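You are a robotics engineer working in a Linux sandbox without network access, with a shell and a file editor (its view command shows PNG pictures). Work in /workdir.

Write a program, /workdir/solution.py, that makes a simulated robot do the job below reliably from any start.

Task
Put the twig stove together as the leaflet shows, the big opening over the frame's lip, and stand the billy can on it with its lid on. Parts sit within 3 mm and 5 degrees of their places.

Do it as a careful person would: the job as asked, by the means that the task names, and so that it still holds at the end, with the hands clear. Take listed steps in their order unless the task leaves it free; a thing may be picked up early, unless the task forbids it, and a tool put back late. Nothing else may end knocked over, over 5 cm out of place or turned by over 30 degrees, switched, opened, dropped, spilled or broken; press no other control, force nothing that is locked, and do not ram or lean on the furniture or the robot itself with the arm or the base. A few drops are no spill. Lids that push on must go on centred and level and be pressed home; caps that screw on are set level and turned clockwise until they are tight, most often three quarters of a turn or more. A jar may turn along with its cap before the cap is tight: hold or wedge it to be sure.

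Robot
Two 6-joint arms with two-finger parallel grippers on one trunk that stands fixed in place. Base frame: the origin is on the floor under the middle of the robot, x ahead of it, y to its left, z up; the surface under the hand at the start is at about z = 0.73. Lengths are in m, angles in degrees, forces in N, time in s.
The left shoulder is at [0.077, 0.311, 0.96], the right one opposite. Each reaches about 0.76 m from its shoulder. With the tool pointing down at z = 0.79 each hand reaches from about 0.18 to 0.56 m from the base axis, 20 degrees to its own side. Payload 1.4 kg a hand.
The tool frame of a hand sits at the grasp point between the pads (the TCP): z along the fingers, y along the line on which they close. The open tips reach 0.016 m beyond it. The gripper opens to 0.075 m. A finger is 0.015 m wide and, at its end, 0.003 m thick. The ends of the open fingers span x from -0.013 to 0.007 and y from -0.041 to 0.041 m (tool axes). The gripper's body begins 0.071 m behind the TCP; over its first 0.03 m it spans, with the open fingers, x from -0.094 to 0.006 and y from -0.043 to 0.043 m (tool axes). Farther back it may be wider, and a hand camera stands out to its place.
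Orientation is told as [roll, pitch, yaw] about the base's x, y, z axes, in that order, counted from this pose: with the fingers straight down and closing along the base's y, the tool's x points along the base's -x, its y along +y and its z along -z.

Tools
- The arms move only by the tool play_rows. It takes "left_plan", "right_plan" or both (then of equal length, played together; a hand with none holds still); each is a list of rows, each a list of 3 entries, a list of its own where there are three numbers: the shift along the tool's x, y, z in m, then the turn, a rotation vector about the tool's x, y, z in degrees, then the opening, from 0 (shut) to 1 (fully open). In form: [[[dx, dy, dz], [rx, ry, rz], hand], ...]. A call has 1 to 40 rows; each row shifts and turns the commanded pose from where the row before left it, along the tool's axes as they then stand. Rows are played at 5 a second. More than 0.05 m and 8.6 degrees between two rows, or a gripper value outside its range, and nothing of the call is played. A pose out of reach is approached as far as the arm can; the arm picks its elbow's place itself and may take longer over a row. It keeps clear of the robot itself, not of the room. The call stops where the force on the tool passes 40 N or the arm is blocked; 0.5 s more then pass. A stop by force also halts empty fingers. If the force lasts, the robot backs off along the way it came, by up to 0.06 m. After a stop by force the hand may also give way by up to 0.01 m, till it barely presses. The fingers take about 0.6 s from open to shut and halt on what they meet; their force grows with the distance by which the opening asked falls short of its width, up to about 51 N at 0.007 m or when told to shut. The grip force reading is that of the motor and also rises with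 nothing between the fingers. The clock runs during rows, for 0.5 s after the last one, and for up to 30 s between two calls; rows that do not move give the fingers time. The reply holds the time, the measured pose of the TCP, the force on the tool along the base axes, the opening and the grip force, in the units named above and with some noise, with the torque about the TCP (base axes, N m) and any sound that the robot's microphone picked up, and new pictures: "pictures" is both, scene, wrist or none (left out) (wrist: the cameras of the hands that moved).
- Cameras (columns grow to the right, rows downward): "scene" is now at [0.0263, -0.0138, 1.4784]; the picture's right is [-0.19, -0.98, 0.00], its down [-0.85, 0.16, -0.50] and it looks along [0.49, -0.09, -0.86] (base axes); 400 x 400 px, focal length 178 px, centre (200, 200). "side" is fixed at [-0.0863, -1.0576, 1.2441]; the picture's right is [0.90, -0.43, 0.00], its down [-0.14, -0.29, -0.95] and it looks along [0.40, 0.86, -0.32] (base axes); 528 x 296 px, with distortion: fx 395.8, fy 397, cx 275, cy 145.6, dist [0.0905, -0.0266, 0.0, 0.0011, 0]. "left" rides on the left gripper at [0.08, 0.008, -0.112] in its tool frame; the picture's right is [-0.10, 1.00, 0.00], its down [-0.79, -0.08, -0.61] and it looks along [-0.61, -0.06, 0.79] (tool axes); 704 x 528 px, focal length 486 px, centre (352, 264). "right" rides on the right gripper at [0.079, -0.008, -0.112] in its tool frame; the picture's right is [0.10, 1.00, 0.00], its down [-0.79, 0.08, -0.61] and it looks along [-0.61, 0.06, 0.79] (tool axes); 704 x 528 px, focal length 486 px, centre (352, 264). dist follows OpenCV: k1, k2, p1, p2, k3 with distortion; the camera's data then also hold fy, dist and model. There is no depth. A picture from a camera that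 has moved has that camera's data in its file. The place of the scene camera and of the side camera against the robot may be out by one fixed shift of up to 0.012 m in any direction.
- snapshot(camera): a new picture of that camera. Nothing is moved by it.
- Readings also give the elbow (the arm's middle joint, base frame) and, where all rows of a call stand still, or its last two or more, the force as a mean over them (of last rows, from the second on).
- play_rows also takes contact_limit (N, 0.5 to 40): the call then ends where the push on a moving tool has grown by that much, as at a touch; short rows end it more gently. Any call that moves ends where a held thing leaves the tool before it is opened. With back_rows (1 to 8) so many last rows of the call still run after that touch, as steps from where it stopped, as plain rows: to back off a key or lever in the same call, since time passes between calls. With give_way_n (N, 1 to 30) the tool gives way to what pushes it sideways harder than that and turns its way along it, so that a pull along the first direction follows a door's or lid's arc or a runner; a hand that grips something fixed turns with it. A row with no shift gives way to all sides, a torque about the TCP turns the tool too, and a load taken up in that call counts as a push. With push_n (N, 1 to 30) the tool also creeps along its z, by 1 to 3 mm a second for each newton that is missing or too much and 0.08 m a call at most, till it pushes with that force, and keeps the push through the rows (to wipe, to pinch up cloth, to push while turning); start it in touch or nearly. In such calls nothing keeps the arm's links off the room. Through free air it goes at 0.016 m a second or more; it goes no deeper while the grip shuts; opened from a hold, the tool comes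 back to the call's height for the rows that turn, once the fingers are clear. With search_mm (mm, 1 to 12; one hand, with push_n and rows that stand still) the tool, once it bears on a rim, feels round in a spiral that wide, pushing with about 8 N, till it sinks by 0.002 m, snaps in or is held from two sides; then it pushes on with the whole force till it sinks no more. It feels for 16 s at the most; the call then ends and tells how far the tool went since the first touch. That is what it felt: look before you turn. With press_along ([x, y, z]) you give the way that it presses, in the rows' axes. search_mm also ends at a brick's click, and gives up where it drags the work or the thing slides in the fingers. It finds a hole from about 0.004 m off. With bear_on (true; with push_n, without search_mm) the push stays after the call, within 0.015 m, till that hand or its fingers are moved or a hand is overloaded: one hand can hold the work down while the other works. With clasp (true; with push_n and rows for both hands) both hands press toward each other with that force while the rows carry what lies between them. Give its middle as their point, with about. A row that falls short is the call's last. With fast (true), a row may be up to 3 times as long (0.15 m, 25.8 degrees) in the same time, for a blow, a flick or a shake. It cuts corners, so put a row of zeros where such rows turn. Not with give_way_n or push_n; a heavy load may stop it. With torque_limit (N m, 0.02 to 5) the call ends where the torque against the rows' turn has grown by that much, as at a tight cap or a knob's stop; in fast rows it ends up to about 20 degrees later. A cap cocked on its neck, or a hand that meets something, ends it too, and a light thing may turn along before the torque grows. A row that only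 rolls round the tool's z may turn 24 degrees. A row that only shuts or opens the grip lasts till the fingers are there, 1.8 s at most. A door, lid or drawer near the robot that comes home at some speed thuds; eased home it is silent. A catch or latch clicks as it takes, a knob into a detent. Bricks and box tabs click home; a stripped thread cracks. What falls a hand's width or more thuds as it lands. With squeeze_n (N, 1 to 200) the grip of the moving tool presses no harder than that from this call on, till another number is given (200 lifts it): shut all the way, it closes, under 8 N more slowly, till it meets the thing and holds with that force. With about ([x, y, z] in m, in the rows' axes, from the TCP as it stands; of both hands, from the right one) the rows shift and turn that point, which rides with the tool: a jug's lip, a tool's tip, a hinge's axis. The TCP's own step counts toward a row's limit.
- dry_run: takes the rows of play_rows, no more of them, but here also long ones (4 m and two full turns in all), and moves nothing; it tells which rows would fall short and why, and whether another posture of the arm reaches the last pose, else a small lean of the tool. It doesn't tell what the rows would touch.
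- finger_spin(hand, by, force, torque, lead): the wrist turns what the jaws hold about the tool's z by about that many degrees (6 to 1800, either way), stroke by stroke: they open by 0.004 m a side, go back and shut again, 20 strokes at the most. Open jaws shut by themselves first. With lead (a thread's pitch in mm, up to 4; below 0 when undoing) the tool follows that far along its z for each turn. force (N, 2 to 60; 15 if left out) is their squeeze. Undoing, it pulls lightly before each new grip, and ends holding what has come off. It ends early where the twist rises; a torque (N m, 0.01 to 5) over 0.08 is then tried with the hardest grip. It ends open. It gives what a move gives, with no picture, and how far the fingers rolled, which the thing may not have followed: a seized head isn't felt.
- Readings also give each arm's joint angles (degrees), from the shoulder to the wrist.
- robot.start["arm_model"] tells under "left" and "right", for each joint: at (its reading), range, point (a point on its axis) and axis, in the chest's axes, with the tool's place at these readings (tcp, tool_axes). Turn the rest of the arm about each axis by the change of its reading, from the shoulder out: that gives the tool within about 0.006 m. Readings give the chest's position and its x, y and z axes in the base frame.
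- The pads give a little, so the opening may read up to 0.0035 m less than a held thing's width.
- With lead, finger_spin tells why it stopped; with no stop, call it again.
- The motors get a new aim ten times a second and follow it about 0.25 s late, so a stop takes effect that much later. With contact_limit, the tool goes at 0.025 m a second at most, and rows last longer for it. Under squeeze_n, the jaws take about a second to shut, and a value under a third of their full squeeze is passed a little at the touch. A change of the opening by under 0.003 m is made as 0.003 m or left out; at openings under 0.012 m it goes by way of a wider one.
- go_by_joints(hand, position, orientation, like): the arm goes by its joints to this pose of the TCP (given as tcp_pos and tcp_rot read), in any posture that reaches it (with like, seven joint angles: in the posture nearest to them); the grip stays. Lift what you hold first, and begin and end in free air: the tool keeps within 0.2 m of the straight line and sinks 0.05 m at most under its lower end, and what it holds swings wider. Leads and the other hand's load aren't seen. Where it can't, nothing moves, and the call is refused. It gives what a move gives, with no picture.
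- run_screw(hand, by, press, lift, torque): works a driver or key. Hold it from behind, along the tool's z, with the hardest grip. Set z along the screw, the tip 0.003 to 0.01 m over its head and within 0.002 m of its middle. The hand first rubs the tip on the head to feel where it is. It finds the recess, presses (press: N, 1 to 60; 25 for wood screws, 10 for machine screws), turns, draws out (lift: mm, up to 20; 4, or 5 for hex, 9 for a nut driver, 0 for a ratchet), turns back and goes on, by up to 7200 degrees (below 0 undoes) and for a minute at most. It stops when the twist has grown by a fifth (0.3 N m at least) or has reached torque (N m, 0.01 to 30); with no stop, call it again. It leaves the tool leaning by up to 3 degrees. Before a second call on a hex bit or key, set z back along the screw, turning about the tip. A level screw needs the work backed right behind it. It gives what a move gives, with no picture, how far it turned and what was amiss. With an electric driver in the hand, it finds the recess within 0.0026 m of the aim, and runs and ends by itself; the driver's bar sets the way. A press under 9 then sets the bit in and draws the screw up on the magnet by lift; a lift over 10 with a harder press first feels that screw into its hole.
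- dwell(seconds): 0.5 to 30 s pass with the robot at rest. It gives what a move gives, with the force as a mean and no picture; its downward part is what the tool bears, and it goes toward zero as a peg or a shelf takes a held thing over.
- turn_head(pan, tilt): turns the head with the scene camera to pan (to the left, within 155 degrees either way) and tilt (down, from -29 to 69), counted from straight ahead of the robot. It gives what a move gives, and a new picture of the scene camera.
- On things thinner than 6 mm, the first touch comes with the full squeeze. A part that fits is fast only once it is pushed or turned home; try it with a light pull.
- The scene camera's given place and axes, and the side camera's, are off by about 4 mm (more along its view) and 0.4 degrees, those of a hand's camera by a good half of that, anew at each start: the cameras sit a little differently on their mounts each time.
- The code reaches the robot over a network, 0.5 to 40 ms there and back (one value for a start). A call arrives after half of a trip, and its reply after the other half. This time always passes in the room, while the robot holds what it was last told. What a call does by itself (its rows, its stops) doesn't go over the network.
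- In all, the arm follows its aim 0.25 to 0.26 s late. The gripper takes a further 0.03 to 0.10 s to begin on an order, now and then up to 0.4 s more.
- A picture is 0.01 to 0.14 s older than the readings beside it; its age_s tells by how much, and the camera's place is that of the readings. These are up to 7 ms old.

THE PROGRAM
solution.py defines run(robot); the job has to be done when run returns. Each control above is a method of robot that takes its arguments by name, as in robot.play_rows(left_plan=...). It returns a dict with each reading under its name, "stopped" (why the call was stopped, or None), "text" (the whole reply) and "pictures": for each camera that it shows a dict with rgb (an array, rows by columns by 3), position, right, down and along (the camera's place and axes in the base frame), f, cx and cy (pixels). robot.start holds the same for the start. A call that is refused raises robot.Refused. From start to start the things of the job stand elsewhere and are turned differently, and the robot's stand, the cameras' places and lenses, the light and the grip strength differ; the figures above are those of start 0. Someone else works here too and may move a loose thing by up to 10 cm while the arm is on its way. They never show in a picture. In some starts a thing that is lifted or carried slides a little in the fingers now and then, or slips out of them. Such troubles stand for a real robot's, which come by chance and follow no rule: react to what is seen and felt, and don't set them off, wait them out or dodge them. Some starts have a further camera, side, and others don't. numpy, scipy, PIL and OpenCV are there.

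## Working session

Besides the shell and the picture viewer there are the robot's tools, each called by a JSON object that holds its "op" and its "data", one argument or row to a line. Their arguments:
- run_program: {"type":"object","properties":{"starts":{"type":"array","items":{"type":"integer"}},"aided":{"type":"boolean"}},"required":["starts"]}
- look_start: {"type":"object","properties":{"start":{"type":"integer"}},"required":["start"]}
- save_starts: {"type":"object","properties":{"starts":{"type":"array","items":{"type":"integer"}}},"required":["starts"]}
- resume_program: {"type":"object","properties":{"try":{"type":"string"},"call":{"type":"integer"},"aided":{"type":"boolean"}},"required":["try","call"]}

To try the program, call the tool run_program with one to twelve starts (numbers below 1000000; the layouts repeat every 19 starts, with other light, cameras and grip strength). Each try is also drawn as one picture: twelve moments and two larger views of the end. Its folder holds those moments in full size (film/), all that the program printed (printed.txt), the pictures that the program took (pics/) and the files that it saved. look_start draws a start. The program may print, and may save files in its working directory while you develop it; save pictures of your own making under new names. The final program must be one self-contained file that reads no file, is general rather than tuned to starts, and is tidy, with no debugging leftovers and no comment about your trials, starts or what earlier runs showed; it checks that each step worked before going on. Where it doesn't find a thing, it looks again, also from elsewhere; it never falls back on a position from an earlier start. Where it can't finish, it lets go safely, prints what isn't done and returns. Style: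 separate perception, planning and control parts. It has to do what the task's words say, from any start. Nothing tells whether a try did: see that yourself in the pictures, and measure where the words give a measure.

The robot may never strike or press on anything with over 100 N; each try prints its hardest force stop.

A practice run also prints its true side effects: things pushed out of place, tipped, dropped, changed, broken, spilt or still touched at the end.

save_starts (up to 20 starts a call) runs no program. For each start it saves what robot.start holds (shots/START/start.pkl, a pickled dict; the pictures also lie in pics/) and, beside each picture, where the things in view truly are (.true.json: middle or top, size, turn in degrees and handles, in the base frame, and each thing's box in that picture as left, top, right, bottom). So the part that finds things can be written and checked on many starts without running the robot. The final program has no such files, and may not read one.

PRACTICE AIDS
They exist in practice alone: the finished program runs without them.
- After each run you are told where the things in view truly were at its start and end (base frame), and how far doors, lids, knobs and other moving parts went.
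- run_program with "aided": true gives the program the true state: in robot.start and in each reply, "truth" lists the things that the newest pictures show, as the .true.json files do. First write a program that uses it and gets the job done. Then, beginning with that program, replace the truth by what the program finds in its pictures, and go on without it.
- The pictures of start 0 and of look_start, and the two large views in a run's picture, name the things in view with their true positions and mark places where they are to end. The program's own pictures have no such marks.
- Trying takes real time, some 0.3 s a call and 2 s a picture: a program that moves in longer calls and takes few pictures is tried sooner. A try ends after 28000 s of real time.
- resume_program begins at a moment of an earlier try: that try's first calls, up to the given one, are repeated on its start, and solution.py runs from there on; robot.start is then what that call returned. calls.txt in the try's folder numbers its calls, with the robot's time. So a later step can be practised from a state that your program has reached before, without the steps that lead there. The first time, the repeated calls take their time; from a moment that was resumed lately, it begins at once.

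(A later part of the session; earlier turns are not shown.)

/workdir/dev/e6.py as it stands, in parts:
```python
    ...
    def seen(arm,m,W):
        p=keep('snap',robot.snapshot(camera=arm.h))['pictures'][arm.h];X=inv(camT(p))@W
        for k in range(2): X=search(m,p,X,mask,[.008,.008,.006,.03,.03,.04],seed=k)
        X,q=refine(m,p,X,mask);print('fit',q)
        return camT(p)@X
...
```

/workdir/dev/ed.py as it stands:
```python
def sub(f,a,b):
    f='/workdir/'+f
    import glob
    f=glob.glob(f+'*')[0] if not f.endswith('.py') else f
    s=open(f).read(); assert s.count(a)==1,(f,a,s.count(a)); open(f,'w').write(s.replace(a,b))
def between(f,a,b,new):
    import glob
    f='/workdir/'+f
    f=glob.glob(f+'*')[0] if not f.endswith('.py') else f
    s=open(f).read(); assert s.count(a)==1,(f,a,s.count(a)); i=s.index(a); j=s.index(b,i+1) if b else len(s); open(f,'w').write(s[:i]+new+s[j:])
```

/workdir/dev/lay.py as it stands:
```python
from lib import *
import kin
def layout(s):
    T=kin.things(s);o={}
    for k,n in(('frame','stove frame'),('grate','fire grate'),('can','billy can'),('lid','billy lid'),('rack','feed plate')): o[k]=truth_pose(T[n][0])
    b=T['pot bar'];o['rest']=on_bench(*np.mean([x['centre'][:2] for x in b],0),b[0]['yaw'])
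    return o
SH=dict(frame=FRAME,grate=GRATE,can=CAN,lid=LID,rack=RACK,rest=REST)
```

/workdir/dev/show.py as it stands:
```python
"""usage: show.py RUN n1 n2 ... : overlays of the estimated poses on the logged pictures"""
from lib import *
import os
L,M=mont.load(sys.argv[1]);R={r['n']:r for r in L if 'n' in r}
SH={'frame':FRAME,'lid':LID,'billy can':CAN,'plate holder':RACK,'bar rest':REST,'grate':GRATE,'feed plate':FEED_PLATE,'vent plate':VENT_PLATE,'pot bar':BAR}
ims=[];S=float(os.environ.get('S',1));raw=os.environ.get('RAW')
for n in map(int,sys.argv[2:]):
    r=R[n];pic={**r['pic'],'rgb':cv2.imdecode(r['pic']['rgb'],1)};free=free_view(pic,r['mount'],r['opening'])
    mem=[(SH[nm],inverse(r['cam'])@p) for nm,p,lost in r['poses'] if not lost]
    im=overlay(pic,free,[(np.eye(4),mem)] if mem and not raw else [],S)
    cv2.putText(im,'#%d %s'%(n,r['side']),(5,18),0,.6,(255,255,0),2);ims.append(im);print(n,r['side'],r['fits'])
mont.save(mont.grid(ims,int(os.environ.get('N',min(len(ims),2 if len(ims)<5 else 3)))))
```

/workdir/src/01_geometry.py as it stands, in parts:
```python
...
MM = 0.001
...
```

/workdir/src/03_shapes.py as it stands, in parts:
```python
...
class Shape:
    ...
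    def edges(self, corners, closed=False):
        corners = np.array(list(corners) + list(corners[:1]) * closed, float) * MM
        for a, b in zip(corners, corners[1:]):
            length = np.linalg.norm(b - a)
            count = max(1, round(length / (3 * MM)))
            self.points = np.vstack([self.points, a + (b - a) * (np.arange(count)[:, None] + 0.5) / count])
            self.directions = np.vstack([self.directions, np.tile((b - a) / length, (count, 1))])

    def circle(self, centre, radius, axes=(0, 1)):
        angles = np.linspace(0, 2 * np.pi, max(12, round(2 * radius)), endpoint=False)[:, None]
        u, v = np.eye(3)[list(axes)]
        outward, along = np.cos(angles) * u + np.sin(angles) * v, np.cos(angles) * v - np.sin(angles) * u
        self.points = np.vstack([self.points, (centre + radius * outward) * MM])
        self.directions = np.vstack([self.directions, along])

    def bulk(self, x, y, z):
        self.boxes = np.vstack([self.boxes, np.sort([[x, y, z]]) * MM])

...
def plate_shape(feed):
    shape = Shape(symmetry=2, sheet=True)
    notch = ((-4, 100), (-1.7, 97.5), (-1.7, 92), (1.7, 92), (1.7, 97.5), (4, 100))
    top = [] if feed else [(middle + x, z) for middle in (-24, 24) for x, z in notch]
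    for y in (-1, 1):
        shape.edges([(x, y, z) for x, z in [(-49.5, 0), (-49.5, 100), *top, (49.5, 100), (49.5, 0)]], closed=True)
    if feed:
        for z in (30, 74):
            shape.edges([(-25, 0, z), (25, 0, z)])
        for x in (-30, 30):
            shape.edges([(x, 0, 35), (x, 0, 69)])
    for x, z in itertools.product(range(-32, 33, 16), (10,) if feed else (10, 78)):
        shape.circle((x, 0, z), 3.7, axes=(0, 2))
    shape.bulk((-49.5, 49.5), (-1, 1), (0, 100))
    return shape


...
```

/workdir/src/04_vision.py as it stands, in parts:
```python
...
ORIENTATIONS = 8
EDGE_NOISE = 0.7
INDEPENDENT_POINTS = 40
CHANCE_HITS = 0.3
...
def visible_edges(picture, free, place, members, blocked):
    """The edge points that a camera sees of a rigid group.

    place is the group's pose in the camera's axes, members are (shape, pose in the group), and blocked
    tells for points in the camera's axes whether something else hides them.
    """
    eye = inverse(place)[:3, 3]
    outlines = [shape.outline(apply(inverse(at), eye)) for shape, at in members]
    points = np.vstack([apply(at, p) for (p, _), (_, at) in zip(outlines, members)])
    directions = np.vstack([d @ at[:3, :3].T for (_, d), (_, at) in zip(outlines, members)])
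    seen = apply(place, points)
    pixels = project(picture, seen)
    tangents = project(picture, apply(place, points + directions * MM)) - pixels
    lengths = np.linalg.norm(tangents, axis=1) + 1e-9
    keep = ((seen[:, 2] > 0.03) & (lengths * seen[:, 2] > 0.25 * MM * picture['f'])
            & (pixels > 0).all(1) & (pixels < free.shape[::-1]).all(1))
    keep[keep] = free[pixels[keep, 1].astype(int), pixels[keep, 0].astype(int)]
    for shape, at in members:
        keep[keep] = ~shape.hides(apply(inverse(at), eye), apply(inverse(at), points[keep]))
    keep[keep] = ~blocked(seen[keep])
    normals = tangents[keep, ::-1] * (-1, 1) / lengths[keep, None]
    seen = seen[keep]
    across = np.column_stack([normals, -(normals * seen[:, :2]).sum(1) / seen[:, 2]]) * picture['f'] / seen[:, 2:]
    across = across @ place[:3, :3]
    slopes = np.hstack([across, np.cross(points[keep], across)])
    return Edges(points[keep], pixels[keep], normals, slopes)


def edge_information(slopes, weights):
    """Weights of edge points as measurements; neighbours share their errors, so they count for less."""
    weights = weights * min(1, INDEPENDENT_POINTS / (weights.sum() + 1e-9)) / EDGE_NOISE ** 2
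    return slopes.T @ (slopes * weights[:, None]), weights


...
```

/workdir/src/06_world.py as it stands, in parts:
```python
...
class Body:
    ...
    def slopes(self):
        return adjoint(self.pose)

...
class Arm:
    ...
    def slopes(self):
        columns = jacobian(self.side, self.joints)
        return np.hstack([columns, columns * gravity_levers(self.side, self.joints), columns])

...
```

```bash
cd /workdir; ls runs/015_start8; tail -150 runs/015_start8/printed.txt | cut -c1-220
```

```text
calls.txt
film
film.png
log.pkl
pics
printed.txt
solution.py
 851   #91 r frame*:0.80n1299 d0.4,0.0 | frame:0.87n630 d0.5,0.1 | plate:0.90n176 d3.2,0.2 | rest*:0.80n63 d0.1,0.0
 851   align left vent plate frame at[52. -0. 12.] 88.0
 854    settle 1 moves -> 1.9
 857    descend to 96: -0.2,0.6/2 2.0,-0.9/-2
 859    #92 l frame*:0.90n592 d0.3,0.0 | frame:0.79n158 d0.4,0.1 | plate:0.81n78 d0.0,0.0 | can:0.62/0.64n43 d0.4,0.0
 863    #93 r frame*:0.79n1257 d0.1,0.0 | frame:0.87n605 d0.2,0.1 | plate:0.88n184 d0.3,0.1 | rest*:0.85n68 d0.1,0.0
 867    descend to 90: 0.9,-1.2/-5
 867    = err [ 0.9 -1.2 90.4] [-0.4 -0.2 -0.1] TRUE [-0.2 -1.3 90. ] yaw 0 tilt 1
 867   lower left vent plate frame at[52. -0. 12.] 66.0 4.0
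 876    descend to 66: -0.0,0.5/-2 0.9,0.0/-2 1.6,-0.2/-3 1.3,-0.4/-3 1.4,-0.5/-4
 878    #94 l frame*:0.93n740 d0.3,0.0 | frame:0.91n95 d1.0,0.2 | plate:0.81n76 d0.0,0.0
 881    #95 r frame*:0.82n1149 d0.1,0.0 | frame:0.86n582 d0.2,0.1 | plate:0.82n160 d0.4,0.1 | rest*:0.97n75 d0.1,0.0
 881    = err [ 1.2  0.3 66.4] [ 0.  0. -0.] TRUE [ 0.8 -0.4 66. ] yaw 0 tilt 0
 881   lower left vent plate frame at[52. -0. 12.] -1.0 12.0 18.0
 901    descend to -1: 1.1,1.1/-1 0.9,0.2/3 1.0,0.4/8 1.7,0.3/8 1.3,-0.3/9 1.5,0.0/7 1.3,-0.1/10 0.8,0.2/12
 903    #96 l frame*:0.93n916 d0.5,0.1 | frame:0.88n115 d0.7,0.2
 907    #97 r frame*:0.78n809 d0.1,0.0 | frame:0.84n528 d0.2,0.0 | plate:0.70n85 d0.8,0.4 | rest*:0.91n80 d0.1,0.0
 907    = err [0.6 0.9 0.5] [ 0.2  0.2 -0.4] TRUE [-0.2  0.7  0. ] yaw -1 tilt 0
 916   #98 l frame*:0.87n855 d0.1,0.0 | frame:0.87n153 d0.2,0.0 | plate:0.64n100 d0.0,0.0
 919   #99 r frame*:0.79n964 d0.2,0.0 | frame:0.85n562 d0.0,0.0 | plate:0.77n94 d0.3,0.4 | rest*:0.97n81 d0.0,0.0
 919   = err [0.5 1.  0.8] [ 0.2 -0.  -0.1] TRUE [-0.2  0.7  0. ] yaw -1 tilt 0
 919  pick left feed plate tilt10
 919   grasp left feed plate tilt10
 919    hover left tilt10 34.0 320.0
 924    #100 l holder*:0.86n174 d2.4,0.3 | plate:0.80n60 d0.0,0.0
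 925    settle 2 moves -> 1.1
 927    #101 l holder*:0.86n232 d0.7,0.1 | plate:0.85n128 d0.0,0.0
 928    settle 1 moves -> 0.2
 931    settle 3 moves -> 0.5
 937   #102 l plate:0.77n97 d0.0,0.0 | holder:1.00n100 d1.9,0.1
 937  place left feed plate  at[  0. -52.  12.]
 937   hover left tilt10 100.0 0.0
 971   #103 l frame*:0.85n817 d0.5,0.1 | frame:0.91n184 d0.7,0.1 | plate:0.90n80 d0.0,0.0 | lid:0.78n46 d0.5,0.1 | can:0.71n58 d0.5,0.1 | rest*:0.98n159 d0.1,0.0
 974   #104 r frame*:0.82n944 d2.1,0.2 | frame:0.83n504 d0.6,0.2 | plate:0.86n161 d1.7,0.7 | holder:0.91n210 d1.2,0.3 | rest*:0.88n196 d0.1,0.0
 974   align left feed plate frame at[  0. -52.  12.] 88.0
 978    settle 1 moves -> 1.0
 981    descend to 96: -0.8,0.1/2 -0.6,0.8/-1 -0.9,0.4/1
 983    #105 l frame*:0.86n879 d0.6,0.1 | frame:0.91n201 d0.0,0.1 | plate:0.89n90 d0.0,0.0 | can:0.62n53 d0.7,0.1 | rest*:0.99n176 d0.1,0.0
 986    #106 r frame*:0.82n920 d0.1,0.0 | frame:0.83n510 d0.2,0.1 | plate:0.89n162 d0.4,0.1 | holder:0.91n212 d0.3,0.1 | rest*:0.92n196 d0.1,0.0
 990    descend to 90: -0.8,0.3/0 1.3,2.2/-1 0.3,-0.3/-1
 990    = err [ 0.3 -0.3 90.9] [ 0.2 -0.1  0.1] TRUE [ 0.2  0.  90. ] yaw 0 tilt 0
 990   lower left feed plate frame at[  0. -52.  12.] 66.0 4.0
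 997    descend to 66: 0.4,0.6/-2 0.3,1.0/-8 0.2,1.1/-5 0.5,0.9/-5 0.1,0.4/-7
 999    #107 l frame*:0.81n930 d0.3,0.0 | frame:0.90n191 d0.9,0.3 | plate:0.70n79 d0.0,0.0 | rest*:0.98n201 d0.1,0.0
1002    #108 r frame*:0.83n845 d0.1,0.0 | frame:0.86n479 d0.1,0.1 | plate:0.83n126 d0.7,0.1 | holder:0.93n211 d0.2,0.1 | rest*:0.86n196 d0.1,0.0
1002    = err [-1.3  1.1 63.8] [-0.   0.1  0.1] TRUE [-0.8  0.  64. ] yaw 0 tilt 0
1002   lower left feed plate frame at[  0. -52.  12.] -1.0 12.0 18.0
1017    descend to -1: -0.5,0.5/-4 0.2,0.6/-1 -0.2,0.7/3 -0.3,1.1/0 -1.0,0.8/2 -0.7,0.4/5
1019    #109 l frame*:0.79n708 d0.8,0.1 | frame:0.80n210 d0.3,0.2 | rest*:0.95n202 d0.1,0.0
1022    #110 r frame*:0.84n627 d0.1,0.0 | frame:0.87n425 d0.1,0.1 | plate:0.91n81 d0.1,0.6 | holder:0.92n212 d0.2,0.0 | rest*:0.91n196 d0.1,0.0
1022    = err [-1.2  0.7  0.3] [0.5 0.4 0.1] TRUE [-0.8  0.   0. ] yaw 0 tilt 0
1031   #111 l frame*:0.78n978 d0.2,0.0 | frame:0.87n259 d0.2,0.1 | plate:0.78n90 d0.0,0.0 | can:0.85n51 d0.7,0.1 | rest*:0.98n233 d0.1,0.0
1033   #112 r frame*:0.85n744 d0.1,0.0 | frame:0.88n454 d0.2,0.0 | plate:0.91n91 d0.6,0.5 | holder:0.92n212 d0.2,0.0 | rest*:0.90n197 d0.0,0.0
1033   = err [-1.5  0.8  0.7] [ 0.1  0.  -0.1] TRUE [-0.8  0.   0. ] yaw 0 tilt 0
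1033  pick left pot bar tilt28
1033   grasp left pot bar tilt28
1033    hover left tilt28 26.0 293.3
1042    #113 l rest*:0.99n226 d1.1,0.2 | bar:0.98n84 d0.0,0.0 | frame*:0.92n82 d1.5,0.2 | lid:0.88n107 d0.5,0.0 | can:0.87n111 d0.2,0.0
1044    settle 2 moves -> 1.1
1046    #114 l rest*:0.97n254 d0.3,0.0 | bar:0.98n92 d0.0,0.0 | frame*:0.87n93 d1.4,0.2 | lid:0.81n101 d0.6,0.1 | can:0.85n82 d0.2,0.0
1047    settle 2 moves -> 1.2
1051    settle 4 moves -> 1.3
1055   TRUE move of bar rest [-3.  1.  0.] -108.0
1057   #115 l bar:0.95n57 d0.0,0.0 | frame*:0.90n81 d2.9,0.4 | lid:0.86n155 d0.6,0.1 | can:0.83n66 d0.3,0.0 | rest*:0.94n178 d2.8,0.1
1057  place left pot bar  at[  0.  24. 104.]
1057   hover left tilt28 26.0 0.0
1078   #116 l frame*:0.83n303 d2.5,0.2 | frame:0.89n159 d1.8,0.1 | bar:0.98n54 d0.0,0.0 | lid:0.77n151 d1.4,0.2 | can:0.95n145 d0.3,0.1
1081   #117 r frame*:0.81n768 d0.8,0.1 | frame:0.83n440 d0.4,0.2 | bar:0.93n139 d0.9,0.4
1081   align left pot bar frame at[  0.  24. 104.] 14.0
1085    settle 2 moves -> 4.0
1085    descend to 22:
1087    #118 l frame*:0.80n665 d0.3,0.0 | frame:0.94n135 d1.0,0.1 | bar:0.89n56 d0.0,0.0 | lid:0.83n168 d0.3,0.0
1089    #119 r frame*:0.85n722 d0.0,0.0 | frame:0.86n435 d0.2,0.1 | bar:0.79n158 d0.8,0.2
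1093    settle 2 moves -> 1.8
1098    descend to 22: -0.0,0.5/3 -0.4,-1.1/9 -1.0,-0.9/4 -0.3,0.1/1
1100    #120 l frame*:0.81n614 d1.3,0.2 | frame:0.96n135 d0.4,0.1 | bar:0.88n56 d0.0,0.0 | lid:0.81n168 d0.5,0.1 | can:0.91n46 d0.3,0.1
1103    #121 r frame*:0.83n769 d0.0,0.0 | frame:0.85n436 d0.2,0.0 | bar:0.88n158 d0.2,0.2
1107    descend to 16: 0.0,0.6/0 0.8,0.1/-4
1107    = err [ 0.8  0.1 14.4] [ 0.4 -0.2 -0.1] TRUE [ 0.6  1.  14. ] yaw 0 tilt 1
1107   lower left pot bar frame at[  0.  24. 104.] -1.0 4.0
1114    descend to -1: 0.2,-0.1/1 1.0,0.3/-4 -0.6,-0.2/-2 -0.5,-0.5/1 -0.5,-0.5/4
1116    #122 l frame*:0.76n622 d0.6,0.1 | frame:0.96n141 d0.6,0.2 | bar:0.80n54 d0.0,0.0 | lid:0.82n159 d0.6,0.1
1120    #123 r frame*:0.86n661 d0.1,0.0 | frame:0.84n417 d0.1,0.1 | bar:0.72n139 d0.3,0.2
1120    = err [-0.2 -0.4  0.1] [-0.2  0.1  0.2] TRUE [-0.5 -0.   0. ] yaw 0 tilt 0
1127   #124 l frame*:0.76n771 d0.1,0.0 | frame:0.96n137 d0.7,0.1 | bar:0.84n128 d0.0,0.0 | lid:0.85n145 d0.1,0.0 | can:0.84n136 d0.2,0.1
1129   #125 r frame*:0.84n813 d0.0,0.0 | frame:0.85n417 d0.1,0.0 | bar:0.82n151 d0.4,1.0
1129   = err [-0.1 -0.1  0.4] [0.8 0.2 0.1] TRUE [ 0.5 -0.   0. ] yaw 0 tilt 0
1129  pick left pot bar tilt10
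1129   grasp left pot bar tilt10
1129    hover left tilt10 26.0 293.3
1141    #126 l rest*:0.95n153 d1.1,0.2 | bar:0.88n88 d0.0,0.0 | frame*:0.75n315 d1.5,0.2 | holder:0.79n47 d0.9,0.2
1143    settle 3 moves -> 0.6
1145    #127 l rest*:0.92n182 d0.8,0.1 | bar:0.92n96 d0.0,0.0 | frame*:0.83n260 d0.7,0.1
1147    settle 2 moves -> 1.2
1151   TRUE move of bar rest [-7.  3.  0.] -108.0
1153   #128 l bar:0.72n48 d0.0,0.0 | frame*:0.83n225 d1.3,0.2 | holder:0.76n62 d1.2,0.1 | rest:0.61/0.97n104 d9.6,0.1
1153  place left pot bar  at[  0. -24. 104.]
1153   hover left tilt10 26.0 0.0
1175   #129 l frame*:0.79n865 d0.7,0.1 | frame:0.85n166 d0.4,0.1 | bar:0.96n48 d0.0,0.0 | lid:0.89n81 d0.5,0.1 | rest:1.00n34 d0.0,0.0
1178   #130 r frame*:0.83n826 d0.9,0.1 | frame:0.84n420 d0.2,0.1 | bar:0.91n154 d0.9,0.4 | holder:0.61/0.66n56 d2.2,3.6 | rest:0.94n111 d1.1,0.0
1178   align left pot bar frame at[  0. -24. 104.] 14.0
1181    settle 1 moves -> 1.5
1186    descend to 22: 0.5,-0.6/1 0.3,-0.9/0 0.6,-0.8/1 0.1,-0.6/1
1187    #131 l frame*:0.77n879 d0.5,0.1 | frame:0.83n148 d1.2,0.1 | bar:0.81n48 d0.0,0.0 | lid:0.92n51 d0.4,0.0 | rest:1.00n40 d0.7,0.1
1190    #132 r frame*:0.81n743 d0.2,0.0 | frame:0.81n431 d0.2,0.1 | bar:0.87n155 d0.8,0.3 | holder:0.71n54 d0.7,0.3 | rest:0.95n114 d0.2,0.0
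1197    descend to 16: 0.6,-0.3/1 0.6,-1.2/-2 -0.8,-1.1/-1 -0.5,-0.6/-0 -0.2,-0.2/1
1197    = err [-0.2 -0.2 17.1] [-0.2  0.1  0.1] TRUE [ 0.8 -1.  17. ] yaw 0 tilt 0
1197   lower left pot bar frame at[  0. -24. 104.] -1.0 4.0
1205    descend to -1: 1.1,1.1/1 0.7,-0.1/0 -0.1,-0.1/-1 -0.4,-0.4/0 -0.9,0.1/3 -0.8,0.0/6
1207    #133 l frame*:0.79n992 d0.5,0.1 | frame:0.84n119 d0.6,0.1 | bar:0.70n47 d0.0,0.0 | lid:0.83n42 d0.7,0.1 | rest:0.95n43 d0.2,0.1
1210    #134 r frame*:0.79n755 d0.1,0.0 | frame:0.80n402 d0.2,0.1 | bar:0.83n132 d0.1,0.1 | holder:0.65n52 d0.3,0.0 | rest:0.95n114 d0.2,0.0
1210    = err [ 0.3 -0.6  0.1] [ 0.1 -0.  -0.3] TRUE [-0.2  0.   0. ] yaw -1 tilt 0
1218   #135 l frame*:0.77n1053 d0.0,0.0 | frame:0.82n128 d0.3,0.1 | bar:0.97n121 d0.0,0.0 | can:0.83n121 d0.5,0.1 | rest:0.98n43 d0.2,0.0
1220   #136 r frame*:0.82n907 d0.1,0.0 | frame:0.83n408 d0.0,0.0 | bar:0.83n137 d0.4,0.5 | holder:0.85n57 d6.3,2.1 | rest:0.95n117 d0.2,0.0
1220   = err [ 0.7 -0.6 -0.2] [-0.2  0.2 -0.3] TRUE [ 0.8 -0.   0. ] yaw -1 tilt 0
1221  shift_thing billy can by right/billy can m16 d[0. 0.] r30 lift 0.0
1221   grasp right billy can tilt0
1221    hover right tilt0 34.0 373.3
1226    #137 r can:0.94n258 d1.4,0.3 | frame*:0.92n103 d0.2,0.0
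1228    settle 2 moves -> 0.9
1229    #138 r can:0.96n266 d0.4,0.1 | frame*:0.90n64 d0.1,0.0 | lid:1.00n39 d1.0,0.1
1230    settle 1 moves -> 1.2
1238   settle 3 moves -> 3.8
1248   #139 r can:0.89n365 d7.8,8.0 | lid:0.81n76 d2.5,0.4
1249  pick right billy can tilt43
1249   grasp right billy can tilt43
1249    hover right tilt43 34.0 373.3
1256    #140 r can:0.85n133 d2.3,0.4
1257    settle 1 moves -> 0.5
1258    #141 r can:0.71n200 d0.7,0.3
1262    settle 4 moves -> 2.6
1267   #142 r can:0.57/0.68n195 d4.9,5.4
1267  place right billy can  at[  0.   0. 128.]
1267   hover right tilt42 12.0 0.0
1288   #143 l frame*:0.83n801 d5.0,0.6 | frame:0.93n317 d1.0,0.2 | can:0.69n115 d9.1,0.9 | lid:0.81n160 d4.6,0.1
1290   #144 r can:0.68n208 d4.2,1.1 | holder:0.85n121 d10.7,0.9
1290   align right billy can frame at[  0.   0. 128.] 0.0
1293    settle 2 moves -> 2.6
1297    descend to 8: 1.7,-1.6/-4 0.7,0.4/-3 0.2,0.4/-2 0.3,0.7/-6
1299    #145 l frame*:0.83n670 d0.1,0.0 | frame:0.91n314 d0.3,0.1 | can:0.85n172 d2.4,0.3 | lid:0.82n156 d0.9,0.1
1301    #146 r frame*:0.72n60 d0.1,0.0 | can:0.71n208 d0.9,0.9 | holder:0.95n122 d1.1,0.1
1301    descend to 2:
1301    = err [ 1.  -0.3 -0.5] [-0.7 -0.7  0.1] TRUE [4.2 1.2 0. ] yaw 0 tilt 0
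1301   lower right billy can frame at[  0.   0. 128.] -1.0 4.0
1301    descend to -1:
1304    #147 l frame*:0.84n648 d0.0,0.0 | frame:0.92n307 d0.1,0.0 | can:0.83n173 d2.0,1.1 | lid:0.83n157 d0.7,0.0
1306    #148 r frame*:0.69n59 d0.1,0.0 | can:0.67n207 d1.0,0.5 | holder:0.95n123 d0.1,0.1
1306    = err [ 0.7 -0.7  1.1] [-0.4 -0.1  0.1] TRUE [4.2 1.2 0. ] yaw 0 tilt 0
Trying again: the right arm does not reach that far.
1314  end
```

View /workdir/start0/pics/000_scene.png

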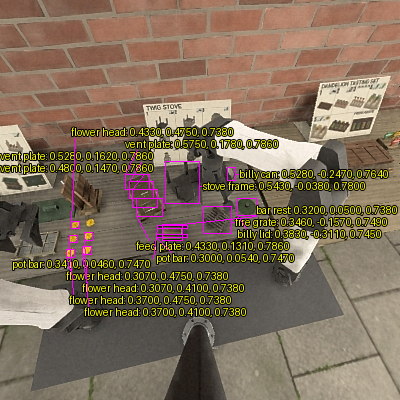

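```bash
cd /workdir/dev; export OMP_NUM_THREADS=1; cat lib.py mont.py fake.py; N=3 S=0.8 python3 show.py 015_start8 140 141 142 143 144 147
```

```text
import glob,sys,time,pickle
sys.path.insert(0,'/workdir/dev')
import mont
for _f in sorted(glob.glob('/workdir/src/0*.py')): exec(compile(open(_f).read(),_f,'exec'))
np.set_printoptions(suppress=True,precision=3,linewidth=170)
def rd(r,h): return pose(Rotation.from_euler('xyz',r[h+'_tcp_rot'],degrees=True).as_matrix(),r[h+'_tcp_pos'])@TOOL_DOWN
def overlay(pic,free,items,s=2,blocked=lambda p:np.zeros(len(p),bool)):
    im=cv2.resize(mont.bright(pic['rgb']),None,fx=s,fy=s,interpolation=cv2.INTER_CUBIC)
    for place,members in items:
        e=visible_edges(pic,free,place,members,blocked)
        for u,k in zip(e.pixels,e.normals):
            t=np.array([-k[1],k[0]]);a=((u+t+.5)*s-.5)*16;b=((u-t+.5)*s-.5)*16
            cv2.line(im,tuple(map(int,a)),tuple(map(int,b)),(255,0,0),1,cv2.LINE_AA,4)
    return im
OFF={'stove frame':(0,-.018),'billy can':(.0205,0),'feed plate':(0,-.0769)}
def truth_pose(t): 
    return on_bench(*t['centre'][:2],t['yaw'])@shift(*(-np.array(OFF.get(t['name'],(0,0)))))
I4=np.eye(4)
GROUP={'stove frame':[(FRAME,I4)],'fire grate':[(GRATE,I4)],'billy can':[(CAN,I4)],'billy lid':[(LID,I4)],
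 'plate holder':[(RACK,I4)]+[(VENT_PLATE if k else FEED_PLATE,RACK_SLOTS[k]) for k in range(4)],'bar rest':[(REST,I4)]+[(BAR,s) for s in REST_SLOTS]}
import pickle,sys,cv2,numpy as np
def load(run): return pickle.load(open(f'/workdir/runs/{run}/log.pkl','rb'))
def grid(ims,n):
    h=max(i.shape[0] for i in ims);w=max(i.shape[1] for i in ims)
    ims=[cv2.copyMakeBorder(i,0,h-i.shape[0],0,w-i.shape[1],0) for i in ims]
    while len(ims)%n: ims.append(np.zeros_like(ims[0]))
    return np.vstack([np.hstack(ims[i:i+n]) for i in range(0,len(ims),n)])
def bright(im,g=0.65): return (255*(im/255.)**g).astype(np.uint8)
def pics(L,key=''):
    out=[]
    for tag,r in L:
        if tag.startswith(key):
            for c,p in r['pictures'].items(): out.append((tag,c,p,r))
    return out
def save(im,f='a'): cv2.imwrite(f'/workdir/v/{f}.png',np.ascontiguousarray(im[...,::-1]))
from lay import *
def fake(s,o=None):
    o=o or layout(s)
    rack=Thing('rack',RACK,None);rest=Thing('rest',REST,None)
    T=[Thing('frame',FRAME,None),Thing('grate',GRATE,None),Thing('can',CAN,None),Thing('lid',LID,None),rack,rest]
    for t in T: t.local=o[t.name];t.lost=False
    T+=[Thing('plate%d'%k,VENT_PLATE if k else FEED_PLATE,None,rack,RACK_SLOTS[k]) for k in range(4)]+[Thing('bar%d'%k,BAR,None,rest,REST_SLOTS[k]) for k in range(2)]
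    st=pickle.load(open('/workdir/shots/0/start.pkl','rb'))
    arms=[Arm(h,rd(st,h),st['pictures'][h]) for h in(LEFT,RIGHT)];W=World(arms,T);N={t.name:t for t in T}
    for a in arms: W.take_reading(a,forward(a.side,PARKED[a.side]).tool)
    f=N['frame']
    steps=[Step([N['grate']],f,[GRATE_SEAT],.088),Step([N['plate%d'%k] for k in(1,2,3)],f,VENT_SEATS,.088),Step([N['plate0']],f,[FEED_SEAT],.088),
      Step([N['bar0'],N['bar1']],f,BAR_SEATS,.014),Step([N['can']],f,[CAN_SEAT],0),Step([N['lid']],N['can'],[LID_SEAT],.005)]
    P=BenchPlanner(W,Patch([apply(t.pose,t.shape.skeleton)[:,:2] for t in T[:6]],min(t['centre'][1] for t in kin.things(s)['flower head'])-.04))
    return W,P,N,steps
def tilt(g): return np.degrees(np.arccos(-g[2,2])) if g is not None else -1
140 right ['can:0.85n133 d2.3,0.4']
141 right ['can:0.71n200 d0.7,0.3']
142 right ['can:0.57/0.68n195 d4.9,5.4']
143 left ['frame*:0.83n801 d5.0,0.6', 'frame:0.93n317 d1.0,0.2', 'can:0.69n115 d9.1,0.9', 'lid:0.81n160 d4.6,0.1']
144 right ['can:0.68n208 d4.2,1.1', 'holder:0.85n121 d10.7,0.9']
147 left ['frame*:0.84n648 d0.0,0.0', 'frame:0.92n307 d0.1,0.0', 'can:0.83n173 d2.0,1.1', 'lid:0.83n157 d0.7,0.0']
```

View /workdir/v/a.png

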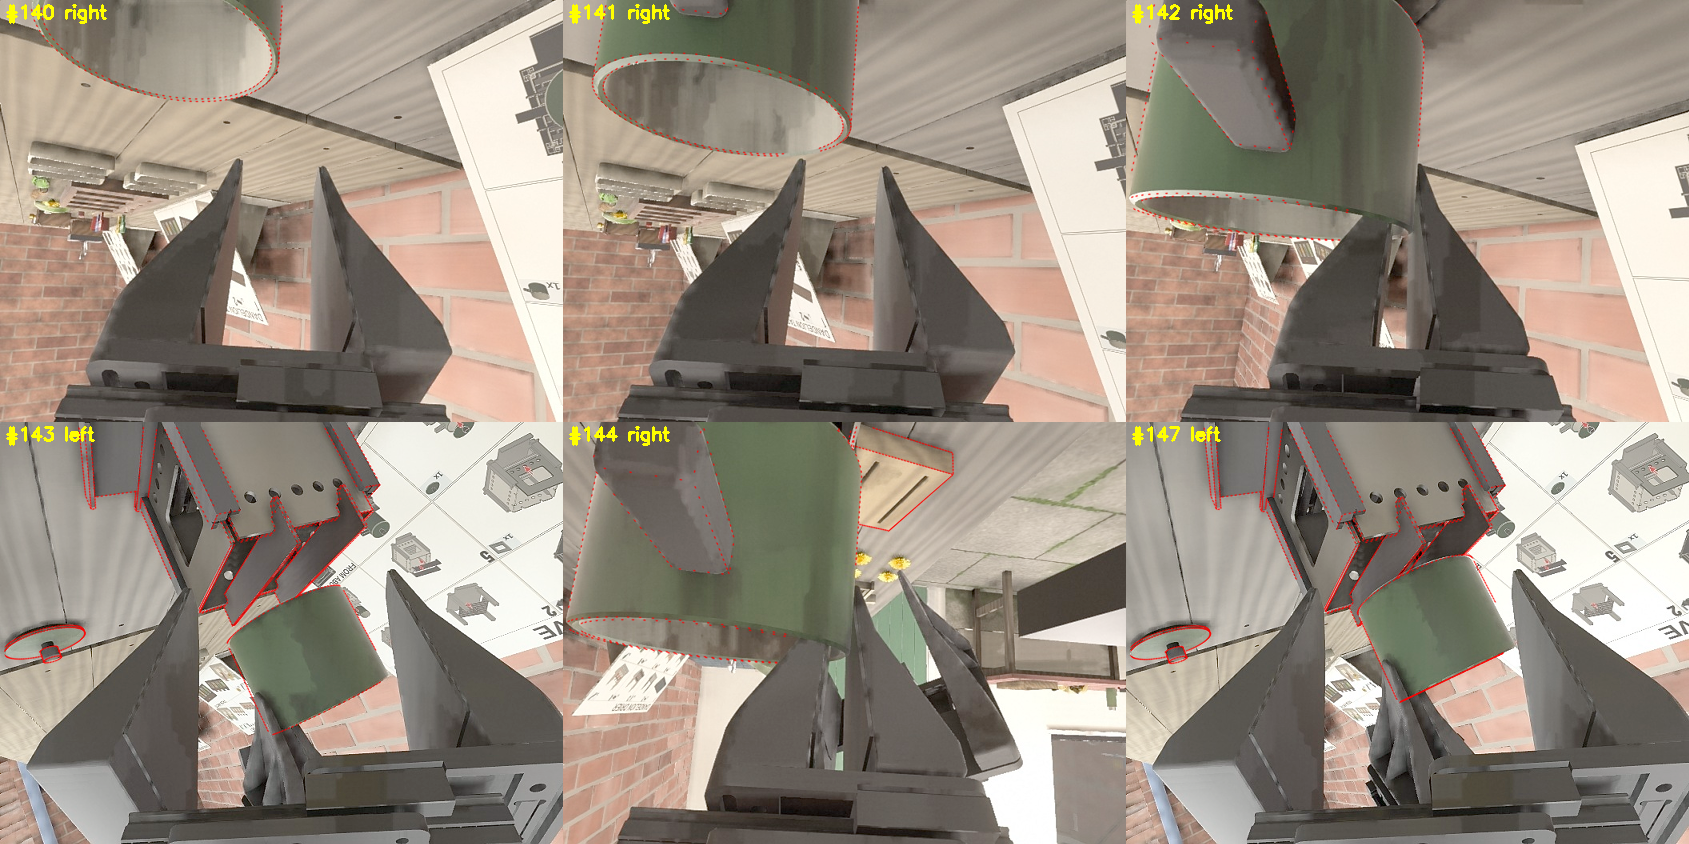

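```bash
cd /workdir/runs; for d in 009_* 010_*; do echo $d $(stat -c '%y' $d/printed.txt | cut -c12-19) $(stat -c '%y' $d/solution.py | cut -c12-19) $(ls $d/pics | wc -l) $(stat -c '%y' $d/pics/$(ls $d/pics | head -1) | cut -c12-19) $(tail -1 $d/printed.txt | cut -c1-60); done; nproc; free -m; df -h /workdir | tail -1; du -sh /workdir/runs
```

```text
009_start19 21:36:10 21:36:10 26 00:00:00
009_start20 21:36:11 21:36:10 26 00:00:00
009_start21 21:36:35 21:36:35 26 00:00:00
009_start22 21:36:11 21:36:11 22 00:00:00
009_start23 21:36:51 21:36:51 26 00:00:00
009_start24 21:36:36 21:36:35 26 00:00:00
009_start25 21:36:35 21:36:34 26 00:00:00
009_start26 21:36:11 21:36:10 24 00:00:00
009_start27 21:36:52 21:36:51 26 00:00:00
009_start28 21:36:33 21:36:33 26 00:00:00
010_start29 21:38:23 21:38:22 42 00:00:00
010_start31 21:38:30 21:38:29 42 00:00:00
010_start32 21:38:46 21:38:46 42 00:00:00
010_start34 21:38:31 21:38:30 42 00:00:00
010_start35 21:38:31 21:38:30 42 00:00:00
010_start36 21:38:48 21:38:48 42 00:00:00
2
               total        used        free      shared  buff/cache   available
Mem:            3984         336        3561          13         305        3648
Swap:              0           0           0
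/dev/vda        252G  2.6G   79G   4% /
857M	/workdir/runs
```

```bash
cd /workdir/dev; export OMP_NUM_THREADS=1; python3 f1.py 015_start8 2 0 > /tmp/a0.txt & python3 f1.py 015_start8 2 1 > /tmp/a1.txt; wait; cat /tmp/a0.txt /tmp/a1.txt | sort -n > /tmp/before.txt
python3 - <<'E'
from ed import *
between('src/03',"    for y in (-1, 1):\n        shape.edges([(x, y, z) for x, z in [(-49.5, 0)","    shape.bulk((-49.5, 49.5)",'''    for y in (-1, 1):
        shape.edges([(x, y, z) for x, z in [(-49.5, 0), (-49.5, 100), *top, (49.5, 100), (49.5, 0)]], closed=True)
        for x, z in itertools.product(range(-32, 33, 16), (10,) if feed else (10, 78)):
            shape.circle((x, y, z), 3.7, axes=(0, 2))
        for a, b in [((-25, 30), (25, 30)), ((-25, 74), (25, 74)), ((-30, 35), (-30, 69)), ((30, 35), (30, 69))] * feed:
            shape.edges([(a[0], y, a[1]), (b[0], y, b[1])])
''')
sub('src/04',"EDGE_NOISE = 0.7\n","EDGE_NOISE, MODEL_ERROR = 0.65, 0.2 * MM             # in pixels, and on the thing\nNEAREST = 0.06\n")
sub('src/04',"keep = ((seen[:, 2] > 0.03) &","keep = ((seen[:, 2] > NEAREST) &")
sub('src/04',"""    weights = weights * min(1, INDEPENDENT_POINTS / (weights.sum() + 1e-9)) / EDGE_NOISE ** 2
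""","""    variances = EDGE_NOISE ** 2 + ((MODEL_ERROR * slopes[:, :3]) ** 2).sum(1)
    weights = weights * min(1, INDEPENDENT_POINTS / (weights.sum() + 1e-9)) / variances
""")
E
python3 f1.py 015_start8 2 0 > /tmp/a0.txt & python3 f1.py 015_start8 2 1 > /tmp/a1.txt; wait; cat /tmp/a0.txt /tmp/a1.txt | sort -n > /tmp/after.txt
join <(cut -d' ' -f1-30 /tmp/before.txt | sed 's/filter.*//' | sort -k1,1) <(sed 's/filter.*sd/sd/' /tmp/after.txt | sort -k1,1) | sort -n
```

```text
15 grate 0.88 n789 dist 281 err cam [ 1.1 -0.1 0.2] grate 0.88 n789 dist 281 err cam [ 1.1 -0.1 0.2] sd [ 0.1 0.2 1.0] rot [ 0.2 0.1 -0.0]
17 grate 0.89 n786 dist 278 err cam [ 0.5 0.0 0.1] grate 0.89 n786 dist 278 err cam [ 0.5 0.0 0.1] sd [ 0.1 0.2 1.0] rot [ 0.1 0.2 0.1]
19 grate 0.87 n735 dist 292 err cam [ 0.1 0.1 -0.3] grate 0.87 n735 dist 292 err cam [ 0.1 0.1 -0.2] sd [ 0.1 0.2 1.4] rot [-0.1 0.1 -0.1]
20 grate 0.96 n687 dist 170 err cam [ 0.2 0.5 -0.5] grate 0.96 n687 dist 170 err cam [ 0.2 0.6 -0.6] sd [ 0.0 0.1 0.3] rot [ 0.0 -0.0 -0.0]
21 grate 0.80 n588 dist 330 err cam [ 0.3 0.1 -0.3] grate 0.80 n587 dist 330 err cam [ 0.3 0.1 -0.3] sd [ 0.1 0.2 1.2] rot [-0.2 0.1 -0.0]
22 grate 0.95 n708 dist 191 err cam [ 0.1 -0.1 -0.0] grate 0.95 n708 dist 191 err cam [ 0.2 0.4 -0.5] sd [ 0.1 0.1 0.4] rot [-0.0 0.0 0.0]
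23 grate 0.79 n633 dist 330 err cam [ 0.2 -0.0 -0.1] grate 0.79 n636 dist 330 err cam [ 0.1 -0.1 -0.1] sd [ 0.1 0.2 1.2] rot [-0.1 0.1 -0.0]
27 plate 0.91 n139 dist 236 err cam [ 0.3 -0.4 -1.0] plate 0.78 n240 dist 237 err cam [ 0.6 -0.4 -0.4] sd [ 0.1 0.1 0.5] rot [-0.0 0.0 0.5]
28 plate 0.89 n134 dist 254 err cam [ 0.3 -0.1 -0.5] plate 0.75 n242 dist 254 err cam [ 0.5 -0.1 -0.4] sd [ 0.1 0.1 0.6] rot [-0.0 -0.0 0.0]
29 plate 0.88 n134 dist 255 err cam [-0.2 -0.4 0.1] plate 0.77 n230 dist 255 err cam [ 0.3 -0.3 0.8] sd [ 0.1 0.1 0.6] rot [ 0.3 0.1 0.6]
31 plate 0.85 n132 dist 270 err cam [ 0.3 0.1 -0.2] plate 0.79 n249 dist 271 err cam [ 0.6 0.1 0.6] sd [ 0.1 0.1 0.7] rot [ 0.0 -0.0 0.6]
33 plate 0.91 n80 dist 303 err cam [-0.3 -0.8 -0.9] plate 0.85 n164 dist 306 err cam [ 0.6 -0.5 1.0] sd [ 0.1 0.1 1.1] rot [ 0.0 -0.3 0.3]
35 plate 0.87 n80 dist 302 err cam [-0.3 -0.8 -0.9] plate 0.84 n164 dist 305 err cam [ 0.7 -0.5 0.9] sd [ 0.1 0.1 1.1] rot [-0.0 -0.6 0.6]
37 plate 0.83 n81 dist 304 err cam [ 0.6 -0.5 0.2] plate 0.82 n165 dist 305 err cam [ 0.7 -0.5 0.6] sd [ 0.1 0.1 1.1] rot [-0.1 -0.4 0.5]
38 plate 0.93 n159 dist 286 err cam [ 0.2 -0.8 0.9] plate 0.87 n279 dist 287 err cam [ 0.2 -0.6 1.2] sd [ 0.1 0.1 0.7] rot [ 0.1 0.1 0.0]
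39 plate 0.86 n158 dist 289 err cam [ 0.0 0.1 -1.0] plate 0.80 n278 dist 290 err cam [ 0.0 0.0 -0.0] sd [ 0.1 0.1 0.8] rot [-0.0 0.0 -0.0]
41 plate 0.87 n149 dist 303 err cam [-0.9 -0.1 0.6] plate 0.84 n268 dist 303 err cam [-0.8 0.1 0.8] sd [ 0.1 0.1 0.9] rot [-0.1 -0.1 0.0]
43 plate 0.87 n56 dist 331 err cam [-0.1 -0.9 1.1] plate 0.87 n151 dist 330 err cam [ 0.4 0.1 -0.2] sd [ 0.1 0.2 1.8] rot [ 1.4 0.0 -0.3]
45 plate 0.95 n103 dist 329 err cam [ 0.9 -0.8 -0.3] plate 0.90 n177 dist 330 err cam [ 0.8 -0.7 0.2] sd [ 0.1 0.2 1.6] rot [ 0.3 0.1 -0.0]
50 plate 0.82 n177 dist 278 err cam [ 0.4 0.4 -0.6] plate 0.80 n290 dist 278 err cam [ 0.4 0.4 -0.6] sd [ 0.1 0.1 0.7] rot [-0.1 0.1 0.0]
52 plate 0.89 n174 dist 294 err cam [ 1.1 0.1 -0.2] plate 0.85 n285 dist 295 err cam [ 1.1 0.0 0.1] sd [ 0.1 0.1 0.8] rot [-0.1 0.1 -0.0]
54 plate 0.92 n145 dist 313 err cam [ 0.3 0.5 -1.1] plate 0.86 n254 dist 314 err cam [ 0.4 0.4 -0.8] sd [ 0.1 0.1 1.1] rot [-0.1 0.0 -0.0]
56 plate 0.81 n65 dist 359 err cam [ 0.5 -0.7 -2.3] plate 0.78 n122 dist 360 err cam [ 0.4 -0.1 -1.0] sd [ 0.1 0.2 1.9] rot [ 0.7 -0.2 0.1]
58 plate 0.86 n87 dist 361 err cam [ 0.6 -2.2 -1.0] plate 0.85 n167 dist 360 err cam [ 0.5 -1.0 -1.2] sd [ 0.1 0.2 1.9] rot [-0.0 -0.1 0.1]
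63 plate 0.83 n140 dist 265 err cam [-0.3 0.8 -0.2] plate 0.76 n248 dist 265 err cam [-0.3 0.8 -0.5] sd [ 0.1 0.1 0.5] rot [-0.3 0.3 0.0]
65 plate 0.80 n184 dist 282 err cam [-0.3 0.5 -0.8] plate 0.76 n300 dist 282 err cam [-0.3 0.4 -0.6] sd [ 0.1 0.1 0.7] rot [-0.2 0.0 0.1]
67 plate 0.78 n163 dist 300 err cam [-0.1 0.7 -0.3] plate 0.77 n278 dist 300 err cam [-0.0 0.5 0.1] sd [ 0.1 0.1 0.8] rot [-0.2 0.1 -0.0]
69 plate 0.75 n88 dist 345 err cam [ 0.7 0.5 -2.2] plate 0.82 n184 dist 347 err cam [ 0.6 0.5 -0.9] sd [ 0.1 0.1 1.4] rot [-0.3 0.5 -0.4]
71 plate 0.87 n103 dist 345 err cam [ 0.5 0.3 -2.0] plate 0.90 n208 dist 346 err cam [ 0.4 0.4 -1.4] sd [ 0.1 0.2 1.6] rot [-1.2 -0.2 0.3]
76 plate 0.88 n166 dist 293 err cam [-0.9 0.8 -1.7] plate 0.80 n284 dist 293 err cam [-0.8 0.8 -1.5] sd [ 0.1 0.1 0.7] rot [-0.2 -0.1 0.1]
78 plate 0.84 n180 dist 308 err cam [-1.3 0.5 -1.8] plate 0.82 n298 dist 309 err cam [-1.2 0.4 -1.6] sd [ 0.1 0.1 0.7] rot [-0.2 0.0 -0.0]
80 plate 0.92 n179 dist 307 err cam [-1.2 0.2 -1.1] plate 0.88 n297 dist 307 err cam [-1.1 0.1 -1.0] sd [ 0.1 0.1 0.7] rot [-0.2 -0.0 0.0]
82 plate 0.88 n155 dist 328 err cam [-0.7 0.7 -0.7] plate 0.85 n273 dist 328 err cam [-0.5 0.8 -0.8] sd [ 0.1 0.1 0.9] rot [-0.3 0.1 0.1]
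84 plate 0.84 n101 dist 379 err cam [ 0.3 0.6 -1.9] plate 0.87 n215 dist 380 err cam [ 0.1 0.5 -1.1] sd [ 0.1 0.2 1.6] rot [-0.3 -0.2 0.1]
86 plate 0.90 n113 dist 379 err cam [-0.3 0.3 -2.9] plate 0.93 n233 dist 380 err cam [-0.3 0.3 -1.8] sd [ 0.1 0.2 1.6] rot [-1.5 -0.2 0.4]
91 plate 0.90 n174 dist 293 err cam [ 0.1 0.5 -0.5] plate 0.82 n287 dist 293 err cam [ 0.1 0.5 -0.5] sd [ 0.1 0.1 0.7] rot [-0.1 0.1 -0.0]
93 plate 0.87 n184 dist 303 err cam [-0.4 0.1 -0.8] plate 0.81 n297 dist 303 err cam [-0.3 0.1 -0.8] sd [ 0.1 0.1 0.8] rot [ 0.0 0.0 -0.1]
95 plate 0.82 n159 dist 316 err cam [-0.1 0.7 -1.3] plate 0.87 n273 dist 316 err cam [ 0.1 0.6 -1.3] sd [ 0.1 0.1 1.0] rot [-0.0 -0.1 0.1]
97 plate 0.74 n83 dist 355 err cam [ 0.2 -0.1 -1.4] plate 0.82 n171 dist 356 err cam [ 0.3 -0.1 -0.6] sd [ 0.1 0.1 1.5] rot [-0.1 -0.1 0.2]
99 plate 0.74 n100 dist 355 err cam [ 0.1 -0.3 -1.4] plate 0.86 n200 dist 356 err cam [ 0.1 -0.3 -0.6] sd [ 0.1 0.1 1.6] rot [-0.2 0.1 -0.1]
104 plate 0.85 n157 dist 293 err cam [-0.7 -0.6 -0.0] plate 0.80 n257 dist 294 err cam [-0.9 -0.6 0.3] sd [ 0.1 0.1 0.6] rot [-0.0 0.0 -0.0]
106 plate 0.89 n158 dist 300 err cam [-0.4 -0.4 -0.8] plate 0.81 n259 dist 300 err cam [-0.6 -0.4 -0.3] sd [ 0.1 0.1 0.9] rot [ 0.0 -0.1 0.1]
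108 plate 0.79 n126 dist 315 err cam [ 0.4 0.5 0.2] plate 0.79 n239 dist 315 err cam [-0.1 0.6 0.4] sd [ 0.1 0.1 1.5] rot [ 0.2 -0.1 0.0]
110 plate 0.86 n79 dist 350 err cam [-0.1 -0.0 -1.1] plate 0.86 n191 dist 351 err cam [-0.8 0.3 0.3] sd [ 0.1 0.2 2.0] rot [ 0.0 0.0 -0.3]
112 plate 0.70 n99 dist 349 err cam [-2.3 0.6 -2.7] plate 0.84 n214 dist 351 err cam [-2.0 0.4 -0.0] sd [ 0.1 0.2 1.8] rot [-0.1 -0.1 -0.0]
117 t bar 0.94 n136 dist 274 err cam [-0.2 -1.1 2.8] t bar 0.95 n136 dist 274 err cam [-0.2 -1.1 2.7] sd [ 0.1 0.1 1.6] rot [ 0.7 -0.0 0.2]
119 t bar 0.78 n156 dist 283 err cam [-0.6 -0.6 0.6] t bar 0.78 n156 dist 283 err cam [-0.6 -0.6 0.6] sd [ 0.1 0.1 2.2] rot [-0.1 -0.0 0.0]
121 t bar 0.89 n157 dist 282 err cam [-0.5 -0.4 -0.1] t bar 0.89 n157 dist 282 err cam [-0.5 -0.4 -0.1] sd [ 0.1 0.1 2.1] rot [ 0.6 0.0 -0.0]
123 t bar 0.76 n133 dist 289 err cam [-0.1 -0.5 0.3] t bar 0.76 n133 dist 289 err cam [-0.1 -0.5 0.3] sd [ 0.1 0.1 2.6] rot [ 0.3 -0.1 0.0]
125 t bar 0.85 n152 dist 289 err cam [-0.2 -1.0 -0.5] t bar 0.84 n151 dist 289 err cam [-0.3 -0.9 -0.5] sd [ 0.1 0.1 2.6] rot [ 0.4 0.0 0.0]
130 t bar 0.90 n153 dist 312 err cam [-0.1 -0.4 0.3] t bar 0.90 n153 dist 312 err cam [-0.2 -0.3 0.2] sd [ 0.1 0.1 2.2] rot [-0.3 0.0 -0.0]
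132 t bar 0.87 n150 dist 315 err cam [-0.7 -0.2 0.2] t bar 0.88 n150 dist 315 err cam [-0.7 -0.2 0.3] sd [ 0.1 0.2 2.7] rot [ 0.3 0.1 0.0]
134 t bar 0.82 n126 dist 323 err cam [-0.2 0.1 -0.4] t bar 0.82 n126 dist 323 err cam [-0.2 0.2 -0.6] sd [ 0.1 0.2 3.8] rot [ 0.1 -0.1 -0.0]
136 t bar 0.81 n148 dist 322 err cam [ 0.0 0.2 -0.1] t bar 0.80 n148 dist 322 err cam [ 0.0 0.2 -0.1] sd [ 0.1 0.2 3.7] rot [-0.0 -0.0 -0.0]
143 y can 0.84 n107 dist 271 err cam [-1.0 1.5 -3.7] y can 0.78 n114 dist 271 err cam [-1.0 1.5 -3.7] sd [ 0.3 0.6 7.2] rot [ 0.6 -1.0 -0.0]
145 y can 0.84 n168 dist 274 err cam [ 0.4 0.1 -3.9] y can 0.84 n168 dist 274 err cam [ 0.4 0.1 -3.9] sd [ 0.1 0.4 7.2] rot [ 0.4 0.2 0.0]
147 y can 0.85 n168 dist 274 err cam [ 0.3 0.1 -4.0] y can 0.86 n168 dist 274 err cam [ 0.3 0.1 -4.0] sd [ 0.1 0.4 7.2] rot [ 0.0 0.0 -0.0]
```

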